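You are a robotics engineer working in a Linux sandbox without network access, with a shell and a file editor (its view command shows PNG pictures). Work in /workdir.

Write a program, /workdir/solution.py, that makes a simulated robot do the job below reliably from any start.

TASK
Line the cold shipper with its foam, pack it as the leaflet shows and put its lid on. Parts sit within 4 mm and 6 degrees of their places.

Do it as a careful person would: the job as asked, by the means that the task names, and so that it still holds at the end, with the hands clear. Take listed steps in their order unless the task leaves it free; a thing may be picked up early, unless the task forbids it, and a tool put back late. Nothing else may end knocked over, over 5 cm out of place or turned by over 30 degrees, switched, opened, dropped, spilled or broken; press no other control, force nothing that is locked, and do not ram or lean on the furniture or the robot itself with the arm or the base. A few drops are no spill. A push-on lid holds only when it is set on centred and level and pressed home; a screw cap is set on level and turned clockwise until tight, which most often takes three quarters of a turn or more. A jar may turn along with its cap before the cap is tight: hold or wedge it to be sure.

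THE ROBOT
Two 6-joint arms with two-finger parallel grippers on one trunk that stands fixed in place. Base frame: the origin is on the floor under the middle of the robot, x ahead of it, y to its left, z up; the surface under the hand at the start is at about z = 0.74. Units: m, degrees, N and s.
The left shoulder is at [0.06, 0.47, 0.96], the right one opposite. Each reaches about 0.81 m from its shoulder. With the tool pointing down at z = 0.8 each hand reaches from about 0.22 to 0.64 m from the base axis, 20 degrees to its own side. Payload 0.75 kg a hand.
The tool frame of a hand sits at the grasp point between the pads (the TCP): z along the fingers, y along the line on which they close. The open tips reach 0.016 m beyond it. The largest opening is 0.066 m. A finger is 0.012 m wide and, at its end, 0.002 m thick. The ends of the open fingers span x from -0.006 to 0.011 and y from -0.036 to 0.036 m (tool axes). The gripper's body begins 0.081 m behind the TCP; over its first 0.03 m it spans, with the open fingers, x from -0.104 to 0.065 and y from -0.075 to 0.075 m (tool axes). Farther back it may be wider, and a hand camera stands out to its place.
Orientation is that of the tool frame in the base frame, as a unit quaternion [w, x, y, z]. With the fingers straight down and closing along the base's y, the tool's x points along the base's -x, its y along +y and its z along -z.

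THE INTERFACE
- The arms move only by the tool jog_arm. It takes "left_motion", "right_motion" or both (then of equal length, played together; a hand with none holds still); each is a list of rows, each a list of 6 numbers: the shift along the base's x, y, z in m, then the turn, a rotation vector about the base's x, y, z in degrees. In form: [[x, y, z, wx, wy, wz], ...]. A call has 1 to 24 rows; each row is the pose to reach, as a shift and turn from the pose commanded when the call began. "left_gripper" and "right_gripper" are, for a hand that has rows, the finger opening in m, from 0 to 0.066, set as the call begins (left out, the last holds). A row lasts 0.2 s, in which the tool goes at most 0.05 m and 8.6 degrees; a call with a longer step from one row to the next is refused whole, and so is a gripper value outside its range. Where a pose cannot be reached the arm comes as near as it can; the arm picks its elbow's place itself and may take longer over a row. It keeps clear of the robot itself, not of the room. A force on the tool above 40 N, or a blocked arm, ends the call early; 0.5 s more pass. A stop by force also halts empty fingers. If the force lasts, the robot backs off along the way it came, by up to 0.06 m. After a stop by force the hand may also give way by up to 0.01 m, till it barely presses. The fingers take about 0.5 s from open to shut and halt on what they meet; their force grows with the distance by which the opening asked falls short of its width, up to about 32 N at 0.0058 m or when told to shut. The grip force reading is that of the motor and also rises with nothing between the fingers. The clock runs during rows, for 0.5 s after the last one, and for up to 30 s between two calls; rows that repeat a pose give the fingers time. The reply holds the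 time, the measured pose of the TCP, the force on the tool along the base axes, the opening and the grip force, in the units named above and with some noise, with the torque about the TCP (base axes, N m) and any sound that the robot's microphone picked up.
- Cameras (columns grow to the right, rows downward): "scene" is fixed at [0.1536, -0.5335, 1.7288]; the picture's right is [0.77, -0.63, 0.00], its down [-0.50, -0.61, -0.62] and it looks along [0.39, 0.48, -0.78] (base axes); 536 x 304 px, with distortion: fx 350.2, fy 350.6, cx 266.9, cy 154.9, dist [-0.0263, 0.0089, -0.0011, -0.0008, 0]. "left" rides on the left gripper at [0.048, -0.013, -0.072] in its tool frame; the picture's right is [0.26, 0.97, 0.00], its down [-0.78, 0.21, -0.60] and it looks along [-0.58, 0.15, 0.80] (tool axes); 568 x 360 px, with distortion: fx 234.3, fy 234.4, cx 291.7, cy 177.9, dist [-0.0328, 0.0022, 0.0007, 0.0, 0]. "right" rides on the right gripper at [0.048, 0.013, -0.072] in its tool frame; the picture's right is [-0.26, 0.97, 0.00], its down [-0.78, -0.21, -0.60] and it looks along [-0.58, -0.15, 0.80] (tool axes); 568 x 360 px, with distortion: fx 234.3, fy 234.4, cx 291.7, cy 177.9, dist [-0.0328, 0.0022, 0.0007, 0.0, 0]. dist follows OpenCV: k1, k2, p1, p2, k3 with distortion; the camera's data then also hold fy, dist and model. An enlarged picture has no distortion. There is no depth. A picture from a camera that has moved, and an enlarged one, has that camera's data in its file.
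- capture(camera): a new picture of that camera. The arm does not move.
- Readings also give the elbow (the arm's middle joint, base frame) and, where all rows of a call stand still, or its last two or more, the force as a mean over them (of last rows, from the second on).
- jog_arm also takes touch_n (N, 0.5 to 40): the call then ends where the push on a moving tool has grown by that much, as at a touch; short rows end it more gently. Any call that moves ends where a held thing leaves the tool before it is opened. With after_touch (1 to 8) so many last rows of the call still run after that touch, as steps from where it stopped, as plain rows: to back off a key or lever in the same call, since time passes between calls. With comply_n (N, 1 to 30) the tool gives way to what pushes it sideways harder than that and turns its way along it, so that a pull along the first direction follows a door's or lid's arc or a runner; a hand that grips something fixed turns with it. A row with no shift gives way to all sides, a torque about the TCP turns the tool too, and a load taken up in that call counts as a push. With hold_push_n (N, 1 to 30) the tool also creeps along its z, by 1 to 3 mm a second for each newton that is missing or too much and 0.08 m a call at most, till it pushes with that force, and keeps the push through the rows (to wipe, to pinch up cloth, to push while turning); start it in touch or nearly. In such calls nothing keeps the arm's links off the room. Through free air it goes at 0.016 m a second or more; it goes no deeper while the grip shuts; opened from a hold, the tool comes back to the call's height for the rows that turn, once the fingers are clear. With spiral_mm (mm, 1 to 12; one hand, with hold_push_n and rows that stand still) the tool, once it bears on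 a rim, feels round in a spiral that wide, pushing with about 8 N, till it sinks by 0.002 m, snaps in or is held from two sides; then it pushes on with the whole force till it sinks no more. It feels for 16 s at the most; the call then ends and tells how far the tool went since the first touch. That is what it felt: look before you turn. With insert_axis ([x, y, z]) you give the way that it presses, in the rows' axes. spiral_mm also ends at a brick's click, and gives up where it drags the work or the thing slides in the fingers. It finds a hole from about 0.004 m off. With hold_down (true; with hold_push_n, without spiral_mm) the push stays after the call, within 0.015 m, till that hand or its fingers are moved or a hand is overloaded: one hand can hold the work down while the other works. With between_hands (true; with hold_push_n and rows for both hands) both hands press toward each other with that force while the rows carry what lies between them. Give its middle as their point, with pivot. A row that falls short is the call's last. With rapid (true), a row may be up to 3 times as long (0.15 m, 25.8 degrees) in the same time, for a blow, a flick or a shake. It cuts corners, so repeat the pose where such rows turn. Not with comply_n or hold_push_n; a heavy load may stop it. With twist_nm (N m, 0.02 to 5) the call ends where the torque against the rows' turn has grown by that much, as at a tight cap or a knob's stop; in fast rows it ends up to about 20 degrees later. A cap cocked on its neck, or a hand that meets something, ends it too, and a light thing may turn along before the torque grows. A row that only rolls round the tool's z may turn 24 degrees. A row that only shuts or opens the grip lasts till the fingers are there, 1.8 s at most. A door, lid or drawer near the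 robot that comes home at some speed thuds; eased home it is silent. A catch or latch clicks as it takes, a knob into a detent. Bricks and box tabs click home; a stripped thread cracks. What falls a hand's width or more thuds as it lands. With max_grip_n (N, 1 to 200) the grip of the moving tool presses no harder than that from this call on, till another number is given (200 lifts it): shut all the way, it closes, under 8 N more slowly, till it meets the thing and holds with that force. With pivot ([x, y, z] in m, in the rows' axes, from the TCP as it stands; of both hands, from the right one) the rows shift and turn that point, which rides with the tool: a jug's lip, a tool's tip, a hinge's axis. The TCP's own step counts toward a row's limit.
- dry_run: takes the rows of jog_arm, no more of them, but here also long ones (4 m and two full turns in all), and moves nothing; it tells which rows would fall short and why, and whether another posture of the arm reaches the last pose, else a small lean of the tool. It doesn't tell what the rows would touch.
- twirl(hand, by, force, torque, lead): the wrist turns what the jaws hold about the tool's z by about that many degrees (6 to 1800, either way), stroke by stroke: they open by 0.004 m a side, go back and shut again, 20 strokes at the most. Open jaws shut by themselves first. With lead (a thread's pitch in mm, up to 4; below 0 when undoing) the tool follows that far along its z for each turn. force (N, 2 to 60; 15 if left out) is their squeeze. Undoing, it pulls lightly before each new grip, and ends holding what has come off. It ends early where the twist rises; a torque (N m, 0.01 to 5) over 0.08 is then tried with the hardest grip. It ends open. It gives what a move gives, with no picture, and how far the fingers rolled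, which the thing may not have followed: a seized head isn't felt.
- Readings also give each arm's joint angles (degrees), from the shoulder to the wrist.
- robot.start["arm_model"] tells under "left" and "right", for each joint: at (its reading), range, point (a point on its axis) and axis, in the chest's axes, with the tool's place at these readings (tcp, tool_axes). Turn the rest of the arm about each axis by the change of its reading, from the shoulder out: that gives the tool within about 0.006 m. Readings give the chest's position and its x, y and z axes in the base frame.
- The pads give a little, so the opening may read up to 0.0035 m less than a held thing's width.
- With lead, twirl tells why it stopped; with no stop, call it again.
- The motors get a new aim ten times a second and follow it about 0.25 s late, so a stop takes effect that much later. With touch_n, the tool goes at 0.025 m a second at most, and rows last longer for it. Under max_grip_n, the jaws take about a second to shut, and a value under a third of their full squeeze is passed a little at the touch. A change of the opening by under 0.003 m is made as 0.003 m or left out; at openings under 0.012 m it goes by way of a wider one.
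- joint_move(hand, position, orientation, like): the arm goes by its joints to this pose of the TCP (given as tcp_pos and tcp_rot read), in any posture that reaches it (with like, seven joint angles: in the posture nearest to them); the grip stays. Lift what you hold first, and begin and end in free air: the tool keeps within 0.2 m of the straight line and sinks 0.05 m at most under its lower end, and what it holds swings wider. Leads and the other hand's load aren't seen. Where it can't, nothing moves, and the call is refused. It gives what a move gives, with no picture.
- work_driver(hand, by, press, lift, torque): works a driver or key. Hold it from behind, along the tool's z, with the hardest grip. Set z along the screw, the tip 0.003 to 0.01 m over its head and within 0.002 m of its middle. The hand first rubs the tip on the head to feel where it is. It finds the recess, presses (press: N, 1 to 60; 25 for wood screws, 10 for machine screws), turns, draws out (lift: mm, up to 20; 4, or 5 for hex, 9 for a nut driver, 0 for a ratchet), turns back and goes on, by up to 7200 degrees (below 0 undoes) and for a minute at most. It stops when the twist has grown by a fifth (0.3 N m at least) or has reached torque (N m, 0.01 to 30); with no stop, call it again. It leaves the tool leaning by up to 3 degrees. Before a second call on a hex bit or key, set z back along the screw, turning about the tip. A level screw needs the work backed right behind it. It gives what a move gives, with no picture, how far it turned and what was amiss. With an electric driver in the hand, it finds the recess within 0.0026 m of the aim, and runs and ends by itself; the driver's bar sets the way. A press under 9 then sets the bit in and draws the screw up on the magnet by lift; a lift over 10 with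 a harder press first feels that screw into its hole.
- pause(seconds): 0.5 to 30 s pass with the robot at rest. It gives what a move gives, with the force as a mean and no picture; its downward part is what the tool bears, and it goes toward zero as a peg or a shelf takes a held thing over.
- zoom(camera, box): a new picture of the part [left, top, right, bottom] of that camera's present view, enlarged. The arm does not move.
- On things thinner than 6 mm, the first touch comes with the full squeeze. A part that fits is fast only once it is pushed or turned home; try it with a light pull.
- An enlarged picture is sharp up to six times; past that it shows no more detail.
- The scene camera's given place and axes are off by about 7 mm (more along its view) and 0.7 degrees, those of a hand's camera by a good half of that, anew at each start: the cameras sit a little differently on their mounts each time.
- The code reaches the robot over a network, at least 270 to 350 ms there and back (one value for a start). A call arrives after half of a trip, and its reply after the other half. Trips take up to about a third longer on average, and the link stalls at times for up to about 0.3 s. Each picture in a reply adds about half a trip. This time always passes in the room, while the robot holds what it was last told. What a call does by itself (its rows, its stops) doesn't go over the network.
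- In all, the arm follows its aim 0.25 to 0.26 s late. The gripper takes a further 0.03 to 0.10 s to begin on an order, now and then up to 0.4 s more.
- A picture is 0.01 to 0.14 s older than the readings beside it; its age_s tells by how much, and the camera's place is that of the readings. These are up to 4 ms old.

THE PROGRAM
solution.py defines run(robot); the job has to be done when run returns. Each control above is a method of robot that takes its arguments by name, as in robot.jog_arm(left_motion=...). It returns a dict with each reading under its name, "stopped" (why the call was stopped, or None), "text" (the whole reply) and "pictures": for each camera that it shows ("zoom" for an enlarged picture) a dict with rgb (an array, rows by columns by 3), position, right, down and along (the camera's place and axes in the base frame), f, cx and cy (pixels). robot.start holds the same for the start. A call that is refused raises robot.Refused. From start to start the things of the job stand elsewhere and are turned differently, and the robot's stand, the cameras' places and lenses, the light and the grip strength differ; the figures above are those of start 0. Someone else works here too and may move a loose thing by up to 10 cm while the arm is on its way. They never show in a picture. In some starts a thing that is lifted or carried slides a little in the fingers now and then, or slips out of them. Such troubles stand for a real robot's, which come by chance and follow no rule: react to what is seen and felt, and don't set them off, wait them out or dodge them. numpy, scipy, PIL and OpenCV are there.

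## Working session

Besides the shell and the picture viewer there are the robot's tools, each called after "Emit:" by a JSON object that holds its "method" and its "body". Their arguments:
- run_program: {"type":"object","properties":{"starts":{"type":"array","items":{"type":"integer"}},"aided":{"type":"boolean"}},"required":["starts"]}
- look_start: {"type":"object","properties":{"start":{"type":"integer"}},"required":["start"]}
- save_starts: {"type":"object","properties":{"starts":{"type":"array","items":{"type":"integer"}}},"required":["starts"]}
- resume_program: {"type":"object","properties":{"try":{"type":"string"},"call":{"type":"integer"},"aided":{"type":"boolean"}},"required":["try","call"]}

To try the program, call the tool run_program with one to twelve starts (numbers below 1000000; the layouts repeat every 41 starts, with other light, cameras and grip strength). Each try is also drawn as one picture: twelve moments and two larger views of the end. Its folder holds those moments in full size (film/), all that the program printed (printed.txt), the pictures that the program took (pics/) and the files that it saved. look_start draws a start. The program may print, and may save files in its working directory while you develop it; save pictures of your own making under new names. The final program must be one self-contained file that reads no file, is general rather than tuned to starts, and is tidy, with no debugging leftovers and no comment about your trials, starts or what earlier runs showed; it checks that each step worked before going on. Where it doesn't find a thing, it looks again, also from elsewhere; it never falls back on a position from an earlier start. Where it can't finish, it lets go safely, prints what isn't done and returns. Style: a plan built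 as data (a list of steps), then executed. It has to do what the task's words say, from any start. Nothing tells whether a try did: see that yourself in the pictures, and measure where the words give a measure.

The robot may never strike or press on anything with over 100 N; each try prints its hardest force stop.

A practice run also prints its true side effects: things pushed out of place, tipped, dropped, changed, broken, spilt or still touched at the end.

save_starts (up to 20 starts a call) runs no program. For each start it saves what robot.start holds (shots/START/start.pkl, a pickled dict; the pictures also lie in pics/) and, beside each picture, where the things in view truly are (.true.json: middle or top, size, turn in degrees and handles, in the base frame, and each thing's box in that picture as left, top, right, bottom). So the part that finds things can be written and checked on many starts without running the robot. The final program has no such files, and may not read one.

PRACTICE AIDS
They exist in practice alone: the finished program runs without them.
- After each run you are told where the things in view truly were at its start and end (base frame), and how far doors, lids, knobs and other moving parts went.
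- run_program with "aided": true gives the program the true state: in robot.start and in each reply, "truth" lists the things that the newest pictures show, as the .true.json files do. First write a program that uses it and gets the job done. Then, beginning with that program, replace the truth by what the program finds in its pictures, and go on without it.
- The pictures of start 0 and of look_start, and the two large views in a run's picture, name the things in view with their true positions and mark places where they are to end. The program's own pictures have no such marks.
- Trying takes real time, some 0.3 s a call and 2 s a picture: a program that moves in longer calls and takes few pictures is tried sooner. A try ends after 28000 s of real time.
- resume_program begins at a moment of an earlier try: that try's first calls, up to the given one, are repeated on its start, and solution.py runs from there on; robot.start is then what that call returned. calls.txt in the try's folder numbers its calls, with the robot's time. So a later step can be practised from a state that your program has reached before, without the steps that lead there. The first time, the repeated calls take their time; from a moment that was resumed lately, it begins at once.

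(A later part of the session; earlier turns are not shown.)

```bash
cd /workdir && wc -l src/*.py && cat src/a_head.py src/b_arm.py src/c_shapes.py src/d_parts.py
```

```text
   85 src/a_head.py
  122 src/b_arm.py
   83 src/c_shapes.py
   76 src/d_parts.py
   80 src/e_picture.py
  217 src/f_belief.py
  201 src/g_track.py
  102 src/h_search.py
  173 src/i_hand.py
  193 src/j_world.py
  166 src/k_choice.py
  209 src/l_job.py
 1707 total
"""Line a cold shipper with foam, pack it as its leaflet shows and put the lid on."""
from collections import namedtuple
from itertools import product

import cv2
import numpy as np
from scipy import ndimage
from scipy.spatial import ConvexHull
from scipy.spatial.transform import Rotation

DEG = np.pi / 180
MM = 0.001
TABLE = 0.74
HANDS = ("left", "right")
OTHER = {"left": "right", "right": "left"}


# ---------------------------------------------------------------- rigid poses

def rot(vector):
    return cv2.Rodrigues(np.asarray(vector, float))[0]


def rotvec(matrix):
    return Rotation.from_matrix(matrix).as_rotvec()


def pose(position=(0, 0, 0), axes=None):
    T = np.eye(4)
    T[:3, 3] = position
    if axes is not None:
        T[:3, :3] = axes
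    return T


def flat(x, y, yaw, z=TABLE):
    return pose((x, y, z), rot((0, 0, yaw)))


def inv(T):
    return pose(-T[:3, :3].T @ T[:3, 3], T[:3, :3].T)


def apply(T, points):
    return np.asarray(points, float) @ T[:3, :3].T + T[:3, 3]


def moved(T, step):
    """T shifted by step[:3] and turned about its own origin by step[3:], in base axes."""
    return pose(T[:3, 3] + step[:3], rot(step[3:]) @ T[:3, :3])


def between(A, B):
    """The step that takes pose A to pose B."""
    return np.r_[B[:3, 3] - A[:3, 3], rotvec(B[:3, :3] @ A[:3, :3].T)]


def raised(T, height):
    return pose((0, 0, height)) @ T


def yaw_of(T):
    return np.arctan2(T[1, 0] - T[0, 1], T[0, 0] + T[1, 1])


def wrap(angle, period=2 * np.pi):
    return (angle + period / 2) % period - period / 2


def unit(vector):
    vector = np.asarray(vector, float)
    return vector / np.maximum(np.linalg.norm(vector, axis=-1, keepdims=True), 1e-12)


def grid(*axes):
    return np.stack(np.meshgrid(*axes, indexing="ij"), -1).reshape(-1, len(axes))


DOWN = np.diag([-1.0, 1.0, -1.0])


def tool_pose(position, heading=0.0, lean=0.0):
    """Fingers down with the camera facing `heading`; `lean` swings the tips that way."""
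    return pose(position, rot((0, 0, heading)) @ rot((0, -lean, 0)) @ DOWN)


# ---------------------------------------------------------------- the arms

class Trouble(Exception):
    """A step did not work out."""


JOINTS = [0, 1, 3, 4, 5, 6]
FRICTION_LAG = np.array([0.27, 0.78, 0.42, 0.25, 0.15, 0.25]) * DEG
OPEN = 0.066
ARM_RADIUS = 0.045
WRIST = 0.2    # from the wrist to the tool's centre
REACH = 0.596  # from the shoulder to the wrist, at most


class Arm:
    """Kinematics of one arm, and how far its soft joints trail their commands."""

    def __init__(self, hand, start):
        model = start["arm_model"][hand]
        chest = np.round(start["chest position"], 2)
        self.hand = hand
        self.zero = np.array(model["at"])[JOINTS] * DEG
        self.limits = np.array(model["range"])[JOINTS] * DEG + [4 * DEG, -4 * DEG]
        self.limits[2, 0] = 24 * DEG
        self.limits[4, 0] = 12 * DEG
        self.points = np.array(model["point"])[JOINTS] + chest
        self.axes = unit(np.array(model["axis"])[JOINTS])
        self.shoulder = self.points[1]
        axes = Rotation.from_matrix(np.array(model["tool_axes"]).T).as_matrix()
        self.home = pose(np.array(model["tcp"]) + chest, axes)
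        self.command = self.home.copy()
        self.lag = np.array([-FRICTION_LAG, FRICTION_LAG])
        self.side = np.zeros(6)
        self.read(start)

    def chain(self, q):
        """Tool pose, and a point on each joint's axis with that axis."""
        R, t, points, axes = np.eye(3), np.zeros(3), [], []
        for point, axis, angle in zip(self.points, self.axes, q - self.zero):
            points.append(R @ point + t)
            axes.append(R @ axis)
            R = R @ rot(axis * angle)
            t = points[-1] - R @ point
        return pose(t, R) @ self.home, np.array(points), np.array(axes)

    def fk(self, q):
        return self.chain(q)[0]

    def jacobian(self, q):
        T, points, axes = self.chain(q)
        return T, np.c_[np.cross(axes, T[:3, 3] - points), axes].T

    def seed(self, T):
        """Rough joint angles for a pose, with the elbow up and the wrist bent down."""
        wrist = apply(T @ inv(self.home), self.points[4]) - self.shoulder
        upper, fore = np.linalg.norm(self.points[[2, 4]] - self.points[[1, 2]], axis=1)
        half = np.arccos(min(np.linalg.norm(wrist) / (upper + fore), 0.985))
        slope = np.arctan2(np.hypot(*wrist[:2]), wrist[2])
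        bearing = np.arctan2(wrist[1], wrist[0])
        sense = np.sign(self.axes[0, 2])
        roll = wrap(bearing - yaw_of(T @ pose(axes=DOWN)))
        crank = 11.3 * DEG
        return np.array([sense * bearing, slope - half - crank, 2 * half + crank, 0,
                         max(np.pi - slope - half, 0.5), sense * roll])

    def ik(self, T, q=None):
        """Joint angles that read as pose T, or None."""
        q = self.seed(T) if q is None else q.copy()
        for _ in range(25):
            here, J = self.jacobian(q)
            error = between(here, T)
            if np.abs(error).max() < 2e-5:
                q[5] = wrap(q[5])
                return q
            step = np.linalg.solve(J.T @ J + 1e-6 * np.eye(6), J.T @ error)
            q += step * min(1, 0.35 / np.abs(step).max())
            q[2] = max(q[2], 15 * DEG)
        return None

    def allows(self, q):
        return np.all(q >= self.limits[:, 0]) and np.all(q <= self.limits[:, 1])

    def read(self, reply):
        """Blend the rounded readings into precise joint angles."""
        angles = np.array(reply[self.hand + "_joint angles"])[JOINTS] * DEG
        w, *xyz = reply[self.hand + "_tcp_rot"]
        told = pose(reply[self.hand + "_tcp_pos"], Rotation.from_quat([*xyz, w]).as_matrix())
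        T, J = self.jacobian(angles)
        weight = 1 / np.repeat([0.15 * MM, 0.12 * DEG], 3)
        A = np.r_[J * weight[:, None], np.eye(6) / (0.04 * DEG)]
        b = np.r_[between(T, told) * weight, np.zeros(6)]
        self.q = angles + np.linalg.lstsq(A, b, rcond=None)[0]
        self.reading = self.fk(self.q)
        self.width = reply[self.hand + "_width"]

    def lead(self, path, start):
        """Commands that make the joints follow `path` in spite of their friction."""
        commands = []
        for before, q in zip([start, *path], path):
            self.side = np.clip(self.side + (q - before) / (0.03 * DEG), -1, 1)
            share = (self.side + 1) / 2
            commands.append(q + self.lag[0] * (1 - share) + self.lag[1] * share)
        return commands

    def learn(self, commanded, before):
        """Update the lag from where a gentle move through free air has ended."""
        seen, went = commanded - self.q, self.q - before
        for j in range(6):
            k = int(self.side[j] > 0)
            change = np.clip(seen[j] - self.lag[k, j], -2 * DEG, 2 * DEG)
            if abs(self.side[j]) == 1 and abs(went[j]) > 3 * DEG:
                self.lag[:, j] += 0.8 * change
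            elif abs(self.side[j]) == 1 and went[j] * self.side[j] > 0.06 * DEG:
                self.lag[k, j] += 0.8 * change
                self.lag[1 - k, j] += 0.3 * change
            elif change * self.side[j] > 0:
                self.lag[k, j] += change
        middle, half = self.lag.mean(0), (self.lag[1] - self.lag[0]) / 2
        half = np.clip(half, 0.3 * FRICTION_LAG, 3 * FRICTION_LAG)
        self.lag = np.array([middle - half, middle + half])


# ---------------------------------------------------------------- shapes

BENCH, CARD, FOAM, TRAY, ICE, CAP, PESTO, ROBOT, UNKNOWN = range(9)


def block(*rings, at=(0, 0), corner=0):
    """Corners of stacked rectangles, each (length, width, height above the foot) in mm."""
    arc = np.linspace(0, np.pi / 2, 4 if corner else 1)
    return MM * np.array([
        (at[0] + sx * (length / 2 - corner + corner * np.cos(a)),
         at[1] + sy * (width / 2 - corner + corner * np.sin(a)), z)
        for length, width, z in rings for sx in (-1, 1) for sy in (-1, 1) for a in arc])


def drum(*rings, at=(0, 0), sides=24):
    """Points on stacked circles, each (diameter, height above the foot) in mm."""
    return MM * np.array([
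        (at[0] + diameter / 2 * np.cos(a), at[1] + diameter / 2 * np.sin(a), z)
        for diameter, z in rings for a in np.arange(sides) * 2 * np.pi / sides])


class Convex:
    """Planes and edges of the hull of some points."""

    def __init__(self, points):
        hull, self.points = ConvexHull(points), points
        _, first = np.unique(np.round(hull.equations, 5) + 0.0, axis=0, return_index=True)
        self.planes = hull.equations[first]
        normals, ends, faces = hull.equations[:, :3], [], []
        for i, neighbours in enumerate(hull.neighbors):
            for k, j in enumerate(neighbours):
                if i < j and normals[i] @ normals[j] < 0.9999:
                    ends.append(points[np.delete(hull.simplices[i], k)])
                    faces.append(normals[[i, j]])
        self.ends, self.faces = np.array(ends), np.array(faces)
        self.sharp = np.sum(self.faces[:, 0] * self.faces[:, 1], 1) < np.cos(36 * DEG)

    def cross(self, eye, rays):
        """Where rays enter and leave, and through which planes."""
        speed = rays @ self.planes[:, :3].T
        speed[np.abs(speed) < 1e-12] = 1e-12
        t = -(self.planes[:, :3] @ eye + self.planes[:, 3]) / speed
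        entering, leaving = np.where(speed < 0, t, -np.inf), np.where(speed > 0, t, np.inf)
        return entering.max(1), leaving.min(1), entering.argmax(1), leaving.argmin(1)

    def gap(self, points):
        return np.max(points @ self.planes[:, :3].T + self.planes[:, 3], -1)

    def edges(self, eye, hollow=False):
        facing = np.einsum("ijk,ik->ij", self.faces, eye - self.ends[:, 0]) > 0
        outline = facing[:, 0] != facing[:, 1]
        return self.ends[self.sharp if hollow else outline | self.sharp & facing[:, 0]]


class Solid:
    """A convex piece of one material, less some convex hollows."""

    def __init__(self, material, points, hollows=(), exact=True):
        self.material, self.points, self.exact = material, points, exact
        self.body = Convex(points)
        self.hollows = [Convex(hollow) for hollow in hollows]
        self.centre = (points.min(0) + points.max(0)) / 2
        self.radius = np.linalg.norm(points - self.centre, axis=1).max()

    def hit(self, eye, rays):
        """How far along the rays this solid is met, and the surface normals there."""
        t, out, face, _ = self.body.cross(eye, rays)
        normal = self.body.planes[face, :3]
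        for hollow in self.hollows:
            first, last, _, face = hollow.cross(eye, rays)
            inside = (first < t + 1e-7) & (last > t)
            t = np.where(inside, last, t)
            normal[inside] = -hollow.planes[face[inside], :3]
        return np.where((t > 0) & (t < out - 1e-7), t, np.inf), normal

    def gap(self, points):
        """Roughly how far points lie outside this solid."""
        return np.max([self.body.gap(points), *(-h.gap(points) for h in self.hollows)], 0)

    def edges(self, eye):
        return np.concatenate([self.body.edges(eye), *(h.edges(eye, True) for h in self.hollows)])



# ---------------------------------------------------------------- the things of the job

# Where the fingers pinch, the headings that the hand may have there, the thickness between the
# fingers, whether the faces are flat, and how much less this hold is liked than the best one.
Grip = namedtuple("Grip", "point headings width flat cost")
ALONG = np.array([0, 180]) * DEG
ACROSS = np.array([90, 270]) * DEG
AROUND = np.arange(0, 360, 15) * DEG


def grip(point, headings, width, flat=True, cost=0.0):
    return Grip(np.array(point) * MM, headings, width * MM, flat, cost)


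class Kind:
    """Shape and holds of a thing; x runs along it and the origin is in the middle of its foot."""

    def __init__(self, name, solids, grips=(), turns=ALONG, soft_axis=None):
        self.name, self.solids, self.grips = name, solids, grips
        self.turns, self.soft_axis = turns, soft_axis
        self.points = np.concatenate([solid.points for solid in solids])
        self.size = np.ptp(self.points, axis=0)


def panel(name, length):
    rings = (length - 6, 12, 0), (length, 18, 5), (length, 18, 90), (length - 4, 14, 96)
    return Kind(name, [Solid(FOAM, block(*rings))], [grip((0, 0, 82), ALONG, 18)], soft_axis=1)


RACK_SLOTS = {"near long": (0, 0), "far long": (0, 55), "first short": (64, -55),
              "second short": (-64, -55)}
RACK = Kind("rack", [
    Solid(CARD, block((252, 150.5, 0), (252, 150.5, 15.5)), [
        block((length, 20, 0), (length, 20, 15.5), at=at)
        for length, at in zip((231, 231, 101, 101), RACK_SLOTS.values())])], turns=[0])
SHIPPER = Kind("cold shipper", [
    Solid(CARD, block((237, 145, 0), (237, 145, 82)), [block((231, 139, 3), (231, 139, 82))])],
    [grip((0, side * 71, 60), ALONG, 3) for side in (-1, 1)]
    + [grip((side * 117, 0, 60), ACROSS, 3, cost=0.5) for side in (-1, 1)])
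PAD = Kind("foam floor pad", [
    Solid(FOAM, block((223, 131, 0), (229, 137, 5), (229, 137, 11))),
    Solid(TRAY, block((192.5, 100.5, 11), (192.5, 100.5, 20.5)),
          [drum((56, 11), (56, 20.5), at=(side * 36, 0)) for side in (-1, 1)]
          + [block((24, 86, 11), (24, 86, 20.5), at=(side * 80, 0)) for side in (-1, 1)]),
    Solid(FOAM, block((11.5, 71.5, 20.5), (11.5, 71.5, 86), (7.5, 67.5, 88)))],
    [grip((0, 0, 64), ACROSS, 12)], soft_axis=0)
LONG = panel("long foam panel", 229)
SHORT = panel("short foam panel", 99)
BRICK = Kind("ice brick", [
    Solid(ICE, block((79, 17, 0), (84, 22, 4), (84, 22, 68), (73, 16.5, 74.5), corner=4)),
    Solid(FOAM, drum((17.2, 74.5), (17.2, 89), sides=16))],
    [grip((0, 0, 56), ALONG, 22), grip((0, 0, 84.5), AROUND, 17, False, 1.0)])
JAR = Kind("pesto jar", [
    Solid(PESTO, drum((48, 0), (54, 4), (54, 69))), Solid(CAP, drum((54, 69), (54, 82)))],
    [grip((0, 0, 68), [0], 54, False)], turns=AROUND)
LID = Kind("shipper lid", [
    Solid(CARD, block((239, 147, 0), (239, 147, 32))),
    Solid(FOAM, block((99, 15.6, 45.6), (99, 15.6, 54.5), (96, 12.6, 56))),
    *(Solid(FOAM, block((8.6, 14, 32), (8.6, 14, 45.6), at=(side * 44.6, 0))) for side in (-1, 1))],
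    [grip((0, 0, 46), ALONG, 16)])

# The hand, in the tool frame: where it pinches, its body, its camera and a finger's sections.
PINCH = np.array([2, 0, 8]) * MM
GRIPPER = [Solid(ROBOT, block((70, 170, -150), (70, 170, -85)), exact=False),
           Solid(ROBOT, block((70, 60, -130), (70, 60, -80), at=(-70, 0)), exact=False),
           Solid(ROBOT, block((40, 70, -120), (40, 70, -64), at=(50, 0)), exact=False)]
FINGER_TIP = (16, 0.8, 10.8, 1.6), (-20, -5.2, 19.9, 11.6)
FINGER_ROOT = (-20, -3, 20, 14), (-33, -4, 31, 24), (-50, -6, 31, 27), (-80, -9, 22, 30)


def finger(side):
    return [Solid(ROBOT, MM * np.array([(x, side * y, z) for z, *xs, thick in sections
                                        for x in xs for y in (0.4, thick)]), exact=exact)
            for sections, exact in ((FINGER_TIP, True), (FINGER_ROOT, False))]
```

```bash
cd /workdir && cat src/e_picture.py src/f_belief.py src/g_track.py
```

```text
# ---------------------------------------------------------------- pictures

# Per material: mean and spread of log(red/green), log(blue/green) and log(brightness).
COLOURS = [
    (BENCH, (-0.09, -0.23, 4.9), (0.07, 0.07, 0.4)),
    (BENCH, (-0.22, -0.30, 4.4), (0.10, 0.09, 0.45)),
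    (CARD, (0.28, -0.45, 5.3), (0.08, 0.14, 0.3)),
    (CARD, (0.48, -0.70, 4.7), (0.13, 0.22, 0.5)),
    (FOAM, (0.07, -0.05, 5.2), (0.05, 0.06, 0.35)),
    (ICE, (-0.90, 0.42, 5.1), (0.35, 0.15, 0.5)),
    (ICE, (-0.35, 0.18, 5.4), (0.18, 0.08, 0.3)),
    (CAP, (-0.65, -0.75, 4.8), (0.18, 0.18, 0.45)),
    (CAP, (-0.35, -0.52, 5.2), (0.10, 0.11, 0.3)),
    (PESTO, (-0.03, -1.00, 4.4), (0.10, 0.40, 0.5)),
    (ROBOT, (0.08, -0.03, 3.85), (0.10, 0.10, 0.4)),
]
ALBEDO = np.array([0.3, 0.5, 0.9, 0.45, 0.4, 0.3, 0.15, 0.05, 0.3])


class Picture:
    """A picture, the frame of its camera, and how likely each pixel shows each material."""

    def __init__(self, data, camera):
        self.camera = camera
        self.f = np.array([data["f"], data.get("fy", data["f"])])
        self.centre = np.array([data["cx"], data["cy"]])
        self.dist = data.get("dist", np.zeros(5))
        self.rgb = cv2.GaussianBlur(np.asarray(data["rgb"], np.float32), (0, 0), 0.6)
        self.size = np.array(self.rgb.shape[1::-1])
        self.chance = self.classify()

    def features(self):
        red, green, blue = cv2.split(np.log(self.rgb + 10))
        return np.dstack([red - green, blue - green, np.maximum(np.maximum(red, green), blue)])

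    def classify(self):
        features = self.features()
        chance = np.zeros((*features.shape[:2], UNKNOWN + 1), np.float32)
        for material, mean, spread in COLOURS:
            off = (features - np.float32(mean)) / np.float32(spread)
            far = np.einsum("ijk,ijk->ij", off, off)
            chance[..., material] += (1 + far / 8) ** -5.5 / np.float32(np.prod(spread) ** 0.5)
        chance[..., UNKNOWN] = 1e-4
        chance /= chance.sum(2, keepdims=True)
        chance[..., TRAY] = chance[..., FOAM] + 0.5 * chance[..., ROBOT]
        return chance

    def pixels(self, plane):
        """Pixel places of points given on the plane at unit depth."""
        k1, k2, p1, p2, k3 = self.dist
        x, y = plane[..., 0], plane[..., 1]
        r2 = np.minimum(x * x + y * y, 4)
        gain = 1 + r2 * (k1 + r2 * (k2 + r2 * k3))
        bent = np.stack([x * gain + 2 * p1 * x * y + p2 * (r2 + 2 * x * x),
                         y * gain + 2 * p2 * x * y + p1 * (r2 + 2 * y * y)], -1)
        return bent * self.f + self.centre

    def project(self, points):
        local = apply(inv(self.camera.world()), points)
        return self.pixels(np.clip(local[..., :2] / np.maximum(local[..., 2:], 1e-4), -9, 9))

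    def rays(self, pixels):
        """Base-frame directions, of unit depth, through some pixels."""
        plane = (pixels - self.centre) / self.f
        for _ in range(4):
            plane += (pixels - self.pixels(plane)) / self.f
        return np.c_[plane, np.ones(len(plane))] @ self.camera.world()[:3, :3].T

    def contains(self, pixels, margin=1):
        return np.all((pixels >= margin) & (pixels <= self.size - 1 - margin), -1)

    def colours(self, pixels):
        return cv2.remap(self.rgb, pixels.astype(np.float32), None, cv2.INTER_LINEAR,
                         borderMode=cv2.BORDER_REPLICATE)

    def chances(self, pixels, material):
        index = np.clip(np.rint(pixels), 0, self.size - 1).astype(int)
        return self.chance[index[..., 1], index[..., 0], material]



# ---------------------------------------------------------------- where everything is

def spread(shift, turn, squash=0.0):
    """Standard deviations of a frame's pose, from millimetres and degrees."""
    return np.r_[np.ones(3) * shift * MM, np.ones(3) * turn * DEG, squash]


def on_bench(shift, turn):
    return spread((shift, shift, 0.1), (0.03, 0.03, turn))


def adjoint(T):
    """Maps a small motion in T's own axes to a twist in the base frame."""
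    R = T[:3, :3]
    return np.block([[R, np.cross(T[:3, 3], R.T).T], [np.zeros((3, 3)), R]])


class Frame:
    """Something with an uncertain pose that rides on another frame, or on none."""

    def __init__(self, belief, name, local, doubt, parent=None, solids=(), soft_axis=1):
        self.belief, self.name, self.local, self.parent = belief, name, local, parent
        self.solids, self.soft_axis, self.squash = list(solids), soft_axis, 0.0
        self.slot = belief.extend(doubt)
        belief.frames.append(self)
        self.number = len(belief.frames)

    def base(self):
        return self.parent.world() if self.parent else np.eye(4)

    def base_twists(self):
        return self.parent.twists() if self.parent else np.zeros((6, len(self.belief.trial)))

    def world(self):
        step = self.belief.trial[self.slot]
        return self.base() @ self.local @ pose(step[:3], rot(step[3:6]))

    def shape(self):
        """The pose together with the squash that foam takes in a grip."""
        scale = np.ones(4)
        scale[self.soft_axis] += self.squash + self.belief.trial[self.slot][6]
        return self.world() * scale

    def twists(self):
        """How each number of the belief's state moves this frame."""
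        G = self.base_twists()
        G[:, self.slot][:, :6] += adjoint(self.world())
        return G

    def absorb(self, trial):
        step = trial[self.slot]
        self.local = self.local @ pose(step[:3], rot(step[3:6]))
        self.squash = round(np.clip(self.squash + step[6], -0.7, 0), 4)

    def attach(self, parent):
        """Ride on another frame from now on, from the same place and with the same doubt."""
        T, G = self.world(), self.twists()
        self.parent = parent
        self.local = inv(self.base()) @ T
        change = np.eye(len(self.belief.trial))
        change[self.slot][:6] = np.linalg.solve(adjoint(T), G - self.base_twists())
        self.belief.cov = change @ self.belief.cov @ change.T

    def blur(self, doubt, about=np.eye(4)):
        """Add doubt, along and about the axes of a pose that is given in this frame."""
        root = np.diag(doubt)
        root[:6] = adjoint(about) @ root[:6]
        self.belief.cov[self.slot, self.slot] += root @ root.T

    def forget(self, keep):
        self.belief.cov[self.slot] *= keep
        self.belief.cov[:, self.slot] *= keep

    def put(self, local, doubt, parent=None, about=np.eye(4)):
        self.local, self.parent, self.squash = local, parent, 0.0
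        self.forget(0)
        self.blur(doubt, about)


class Thing(Frame):
    """A thing of the job. It has no solids for as long as its whereabouts are unknown."""

    def __init__(self, belief, name, kind):
        super().__init__(belief, name, np.eye(4), spread(0, 0), soft_axis=kind.soft_axis or 0)
        self.kind = kind

    def family(self):
        """This thing and all that sits in it."""
        return [self] + [member for frame in self.belief.frames if frame.parent is self
                         for member in frame.family()]

    def show(self, known=True):
        for member in self.family():
            member.solids = member.kind.solids if known else []

    def points(self):
        return np.concatenate([apply(m.world(), m.kind.points) for m in self.family()])

    def middle(self):
        points = self.points()
        return (points.min(0) + points.max(0)) / 2

    def radius(self):
        return np.linalg.norm(self.points() - self.middle(), axis=1).max()


class Tool(Frame):
    """The true pose of a hand: the arm stands a little askew and its joints are offset."""

    WOBBLE = spread(0.9, 0.3)

    def __init__(self, belief, arm):
        stand = Frame(belief, arm.hand + " stand", pose(arm.shoulder), spread(3, (0.9, 0.6, 0)))
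        super().__init__(belief, arm.hand + " hand", np.eye(4), self.WOBBLE, stand, GRIPPER)
        self.arm, self.q, self.offsets = arm, arm.q, np.zeros(6)
        self.offset_slot = belief.extend(np.array([1.2, 1.5, 1.5, 2.5, 2.5, 2.5]) * DEG)
        self.posture = self.links = None

    def chain(self):
        q = self.q + self.offsets + self.belief.trial[self.offset_slot]
        if not np.array_equal(q, self.posture):
            self.posture, self.links = q, self.arm.chain(q)
        return self.links

    def stand(self):
        return self.parent.world() @ pose(-self.arm.shoulder)

    def base(self):
        return self.stand() @ self.chain()[0]

    def base_twists(self):
        _, points, axes = self.chain()
        G = self.parent.twists()
        G[:, self.offset_slot] = adjoint(self.stand()) @ np.c_[np.cross(points, axes), axes].T
        return G

    def balls(self):
        """Centres of balls that together stand for the arm."""
        T, points, _ = self.chain()
        knots = np.array([points[1] - (0, 0, 0.1), *points[[1, 2, 4]], apply(T, (0, 0, -0.13))])
        return np.linspace(knots[:-1], knots[1:], 7).reshape(-1, 3)

    def absorb(self, trial):
        super().absorb(trial)
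        self.offsets += trial[self.offset_slot]

    def follow(self):
        """Take over the arm's new reading; what was learnt locally fades with the way."""
        keep = np.exp(-np.linalg.norm(self.arm.q - self.q) / (60 * DEG))
        self.q = self.arm.q
        self.local = moved(np.eye(4), keep * between(np.eye(4), self.local))
        self.forget(keep)
        self.blur(self.WOBBLE * np.sqrt(1 - keep ** 2))

    def at(self, q):
        return self.stand() @ self.arm.fk(q + self.offsets) @ self.local

    def solve(self, T, near=None):
        """The joint readings at which the hand is truly at T, or None."""
        near = None if near is None else near + self.offsets
        true = self.arm.ik(inv(self.stand()) @ T @ inv(self.local), near)
        if true is None or not self.arm.allows(true - self.offsets):
            return None
        return true - self.offsets


class Belief:
    """A Kalman filter over the poses of things, hands and cameras."""

    def __init__(self):
        self.frames, self.cov, self.trial = [], np.zeros((0, 0)), np.zeros(0)

    def extend(self, doubt):
        old = len(self.trial)
        self.cov = np.pad(self.cov, (0, len(doubt)))
        self.cov[old:, old:] = np.diag(np.square(doubt))
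        self.trial = np.zeros(len(self.cov))
        return slice(old, len(self.cov))

    def commit(self, cov):
        for frame in self.frames:
            frame.absorb(self.trial)
        self.cov, self.trial = cov, np.zeros(len(cov))

    def cast(self, eye, rays, frames=None):
        """Distance, material, surface normal and owner of what each ray meets first.

        The owner is a frame's number counted from 1, 0 for the room and -1 for a rough shape."""
        depth = np.where(rays[:, 2] < -1e-6, (TABLE - eye[2]) / np.minimum(rays[:, 2], -1e-6), 99)
        material = np.where(depth < 99, BENCH, UNKNOWN)
        normal, owner = np.tile([0.0, 0, 1], (len(rays), 1)), np.zeros(len(rays), int)
        length = np.linalg.norm(rays, axis=1)
        for frame in self.frames if frames is None else frames:
            if not frame.solids:
                continue
            back = np.linalg.inv(frame.shape())
            local_eye, local_rays = apply(back, eye), rays @ back[:3, :3].T
            directions = unit(local_rays)
            for solid in frame.solids:
                to = solid.centre - local_eye
                near = np.flatnonzero(to @ to - (directions @ to) ** 2 < solid.radius ** 2)
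                if len(near):
                    t, facing = solid.hit(local_eye, local_rays[near])
                    first = t < depth[near]
                    met = near[first]
                    depth[met], owner[met] = t[first], frame.number if solid.exact else -1
                    material[met], normal[met] = solid.material, unit(facing[first] @ back[:3, :3])
            if isinstance(frame, Tool):
                to = frame.balls() - eye
                along = rays @ to.T / length[:, None]
                through = (np.sum(to * to, 1) - along ** 2 < ARM_RADIUS ** 2) & (along > ARM_RADIUS)
                t = np.where(through, along, np.inf).min(1) / length
                met = t < depth
                depth[met], material[met], owner[met] = t[met], ROBOT, -1
        return depth, material, normal, owner


# ---------------------------------------------------------------- fitting shapes to edges

class Outline:
    """Points on the edges of some frames that a picture should show."""

    def __init__(self, belief, frames, picture):
        self.picture = picture
        camera = picture.camera.world()
        eye, R, f = camera[:3, 3], camera[:3, :3], picture.f[0]
        points, along, owner = self.sample(frames, eye, f)
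        local, along = (points - eye) @ R, along @ R
        depth = np.maximum(local[:, 2], 1e-3)
        plane = local[:, :2] / depth[:, None]
        tangent = along[:, :2] - plane * along[:, 2:]
        seen = (depth > 0.02) & picture.contains(picture.pixels(np.clip(plane, -9, 9)), 4)
        seen = np.flatnonzero(seen & (np.linalg.norm(tangent, axis=1) > 0.15))
        across = unit(tangent) @ [[0, 1], [-1, 0]]

        steps = np.array([-2.2, -0.2, 0, 0.2, 2.2])[:, None, None] / f
        rays = np.insert((plane[seen] + steps * across[seen]).reshape(-1, 2), 2, 1, axis=1)
        reach, material, normal, met = (
            a.reshape(5, len(seen), *a.shape[1:]) for a in belief.cast(eye, rays @ R.T))
        clear = (np.maximum(reach[1], reach[3]) > depth[seen] - 1.5 * MM) & (met.min(0) >= 0)
        clear &= (reach[2] > depth[seen] - 0.5 * MM)
        clear &= (material[0] == material[1]) & (material[3] == material[4])
        bold = material[1] != material[3]
        alone = np.minimum(np.sum(normal[0] * normal[1], 1), np.sum(normal[3] * normal[4], 1)) > 0.9
        fold = (np.sum(normal[1] * normal[3], 1) < 0.6) | (np.abs(reach[1] - reach[3]) > 0.02)
        chosen = clear & (bold | alone & fold & (material[1] != ROBOT))
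        keep = seen[chosen]

        self.points, self.owner = points[keep], owner[keep]
        self.plane, self.across, self.bold = plane[keep], across[keep], bold[chosen]
        self.scale = f / depth[keep]
        self.sides = material[[1, 3]][:, chosen]
        self.behind = reach[[1, 3]][:, chosen] > depth[keep] + 4 * MM
        light = np.log(ALBEDO[material] * (1.6 + normal[..., 2]))
        self.brighter = (light[3] - light[1])[chosen]

        pull = np.c_[self.across, -np.sum(self.across * self.plane, 1)] @ R.T * self.scale[:, None]
        wrench = np.c_[pull, np.cross(self.points, pull)]
        self.pull = pull
        self.jacobian = -wrench @ picture.camera.twists()
        for k, frame in enumerate(frames):
            mine = self.owner == k
            self.jacobian[mine] += wrench[mine] @ frame.twists()
            own = apply(np.linalg.inv(frame.shape()), self.points[mine])[:, frame.soft_axis]
            self.jacobian[mine, frame.slot.stop - 1] += own * (
                pull[mine] @ frame.world()[:3, frame.soft_axis])

    @staticmethod
    def sample(frames, eye, f):
        """Points every few pixels along the edges, their directions and their frames."""
        ends, owner = [], []
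        for k, frame in enumerate(frames):
            shape = frame.shape()
            local_eye = apply(np.linalg.inv(shape), eye)
            for solid in frame.solids:
                if solid.exact:
                    ends.append(apply(shape, solid.edges(local_eye)))
                    owner += [k] * len(ends[-1])
        ends = np.concatenate(ends)
        away = np.linalg.norm(ends - eye, axis=2)
        span = f * np.linalg.norm(np.diff(unit(ends - eye), axis=1)[:, 0], axis=1)
        counts = (span / np.clip(span.sum() / 500, 2.5, 8) + 0.6).astype(int)
        edge = np.repeat(np.arange(len(ends)), counts)
        share = (np.arange(len(edge)) - (np.cumsum(counts) - counts)[edge] + 0.5) / counts[edge]
        share = share * away[edge, 0] / (share * away[edge, 0] + (1 - share) * away[edge, 1])
        run = ends[edge, 1] - ends[edge, 0]
        return ends[edge, 0] + share[:, None] * run, unit(run), np.array(owner)[edge]

    def evidence(self, reach):
        """How much like its edge each step across looks, and where exactly that edge lies."""
        picture, steps = self.picture, np.arange(-reach - 3, reach + 4)
        across = self.across[:, None] / picture.f[0]
        line = self.plane[:, None] + steps[:, None] * across
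        lines = [picture.pixels(line + k * across @ [[0, 1], [-1, 0]]) for k in (-1.5, 0, 1.5)]
        colour = np.mean([picture.colours(pixels) for pixels in lines], 0)
        change = (colour[:, 2:] - colour[:, :-2]) / 2
        slope = np.linalg.norm(change, axis=2)
        before, here, after = slope[:, 1:-3], slope[:, 2:-2], slope[:, 3:-1]
        place = steps[3:-3] + np.clip(
            0.5 * (after - before) / np.maximum(2 * here - before - after, 1e-6), -0.5, 0.5)
        level = 2.5 + 0.025 * colour[:, 3:-3].mean(2)
        score = (here >= before) * (here > after) * here ** 2 / (here ** 2 + level ** 2)
        score *= 0.75 + 0.25 * np.minimum(here / (6 * level), 1)

        parts = [slice(0, -6), slice(6, None)], [slice(1, -5), slice(5, -1)]
        chance = [np.mean([picture.chances(pixels, side[:, None]) for pixels in lines], 0)
                  for side in self.sides]
        for k in (0, 1):
            fits = np.maximum(*(chance[k][:, part[k]] for part in parts))
            other = np.minimum(*(chance[1 - k][:, part[k]] for part in parts))
            vague = np.isin(self.sides[k], (BENCH, UNKNOWN, PESTO)) | self.behind[k] & self.bold
            fits = np.maximum(fits, vague[:, None] * 0.7 * (1 - other))
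            score *= 0.08 + 0.92 * np.minimum(1.5 * fits, 1)
        grey = np.isin(self.sides, (FOAM, TRAY)).all(0) | ~self.bold
        wrong = change[:, 2:-2].sum(2) * self.brighter[:, None] < 0
        score[wrong & (grey & (np.abs(self.brighter) > 0.25))[:, None]] *= 0.3
        return score * picture.contains(lines[1][:, 3:-3]), place


def align(A, origin, score, place, weight, guesses, widths):
    """Slide each guess to the edges near it, ever more narrowly; return the best one."""
    reach, rows = score.shape[1] // 2, np.arange(len(A))
    for width in widths:
        bell = np.exp(-0.5 * (np.arange(-int(3 * width) - 1, int(3 * width) + 2) / width) ** 2)
        mass = ndimage.convolve1d(score, bell, axis=1, mode="constant")
        sharp = ndimage.convolve1d(score ** 2, bell, axis=1, mode="constant")
        aim = ndimage.convolve1d(score ** 2 * place, bell, axis=1, mode="constant") / (sharp + 1e-9)
        mass[:, [0, -1]] = 0
        worth = np.log(0.15 + np.minimum(mass, 1))

        def cells(guesses):
            return np.clip(np.rint(guesses @ A.T - origin) + reach, 0, 2 * reach).astype(int)

        def best(guesses, count):
            merit = 2 * worth[rows, cells(guesses)] @ weight - 0.5 * np.sum(guesses ** 2, 1)
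            return guesses[np.argsort(-merit)[:count]]

        guesses = best(guesses, 40)
        for _ in range(4):
            cell = cells(guesses)
            trust = weight * mass[rows, cell] / (mass[rows, cell] + 0.25) * 4 / max(width, 1)
            information = (trust[:, None] * A.T) @ A + np.eye(A.shape[1])
            pull = (trust * (aim[rows, cell] + origin)) @ A
            guesses = np.linalg.solve(information, pull[..., None])[..., 0]
    return best(guesses, 1)[0]


class Fit:
    """The best match of some frames' edges to pictures, within what the belief allows."""

    def __init__(self, belief, frames, pictures, within=0.025):
        self.belief, self.frames = belief, frames
        self.quality = self.support = self.surprise = self.weakest = 0.0
        values, vectors = np.linalg.eigh(belief.cov)
        self.root = vectors * np.sqrt(np.maximum(values, 0))
        for turn in range(7):
            self.outlines = [Outline(belief, frames, picture) for picture in pictures]
            self.outlines = [o for o in self.outlines if len(o.points) >= 8]
            if not self.outlines:
                self.quality = self.support = 0.0
                break
            if self.improve(0 if turn else within) < (0.7 if turn else 0.3):
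                break
        self.trial, belief.trial = belief.trial, np.zeros(len(belief.trial))

    def gather(self, name):
        return np.concatenate([getattr(outline, name) for outline in self.outlines])

    def improve(self, within):
        """One round of matching; returns how far it moved the edges, in pixels."""
        H, scale = self.gather("jacobian"), self.gather("scale")
        U, sizes, Vt = np.linalg.svd(H @ self.root, full_matrices=False)
        rank = max(1, int(np.sum(sizes > 0.02)))
        A, self.basis = U[:, :rank] * sizes[:rank], self.root @ Vt[:rank].T
        origin = H @ self.belief.trial
        step = np.minimum(1, max(2, within * np.median(scale)) * np.sqrt(len(A)) / sizes[:rank])
        doubt = np.percentile(np.linalg.norm(A * step, axis=1), 90)
        reach = int(np.clip(3 * doubt + 5, 7, 90 if within else 12))
        score, place = (np.concatenate(a) for a in zip(*(o.evidence(reach) for o in self.outlines)))
        share = np.concatenate([np.where(o.bold, 1, 0.5) * min(0.5, 50 / len(o.bold))
                                for o in self.outlines])

        guess = np.linalg.lstsq(A, origin, rcond=None)[0][None]
        count = int(np.clip(60 * doubt ** 2, 200, 4000)) if within else 60
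        others = guess + step * np.random.default_rng(0).normal(size=(count, rank))
        widths = [w for w in (12, 6, 3) if w <= reach / 4] + [1.6, 0.9]
        found = align(A, origin, score, place, share, np.r_[guess, others], widths)

        noise = 0.45 ** 2 + (0.3 * MM * scale) ** 2
        for _ in range(4):
            miss = place - (A @ found - origin)[:, None]
            match = score * np.exp(-0.5 * miss ** 2 / (0.8 + 2 * noise[:, None]))
            self.match = match.max(1)
            aim = place[np.arange(len(A)), match.argmax(1)]
            trust = share * self.match / (self.match + 0.2) / noise
            self.information = (trust * A.T) @ A + np.eye(rank)
            found = np.linalg.solve(self.information, (trust * (aim + origin)) @ A)
        self.belief.trial = self.basis @ found

        matched = share * np.minimum(self.match / 0.5, 1)
        self.support, self.surprise = matched.sum(), np.linalg.norm(found)
        self.quality = self.support / share.sum()
        facing = (unit(self.gather("pull")[:, :2]) @ [np.cos(AROUND), np.sin(AROUND)]) ** 4
        self.weakest = np.min((matched @ facing + 0.5) / (share @ facing + 0.5))
        return np.percentile(np.abs(A @ found - origin), 90)

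    def good(self, quality=0.55):
        """Most edges were found, and so were the edges of every direction."""
        return (self.quality > quality and self.weakest > quality - 0.2
                and self.support > 6 and self.surprise < 7)

    def accept(self):
        gain = np.eye(len(self.information)) - np.linalg.inv(self.information)
        self.belief.trial = self.trial
        self.belief.commit(self.belief.cov - self.basis @ gain @ self.basis.T)
```

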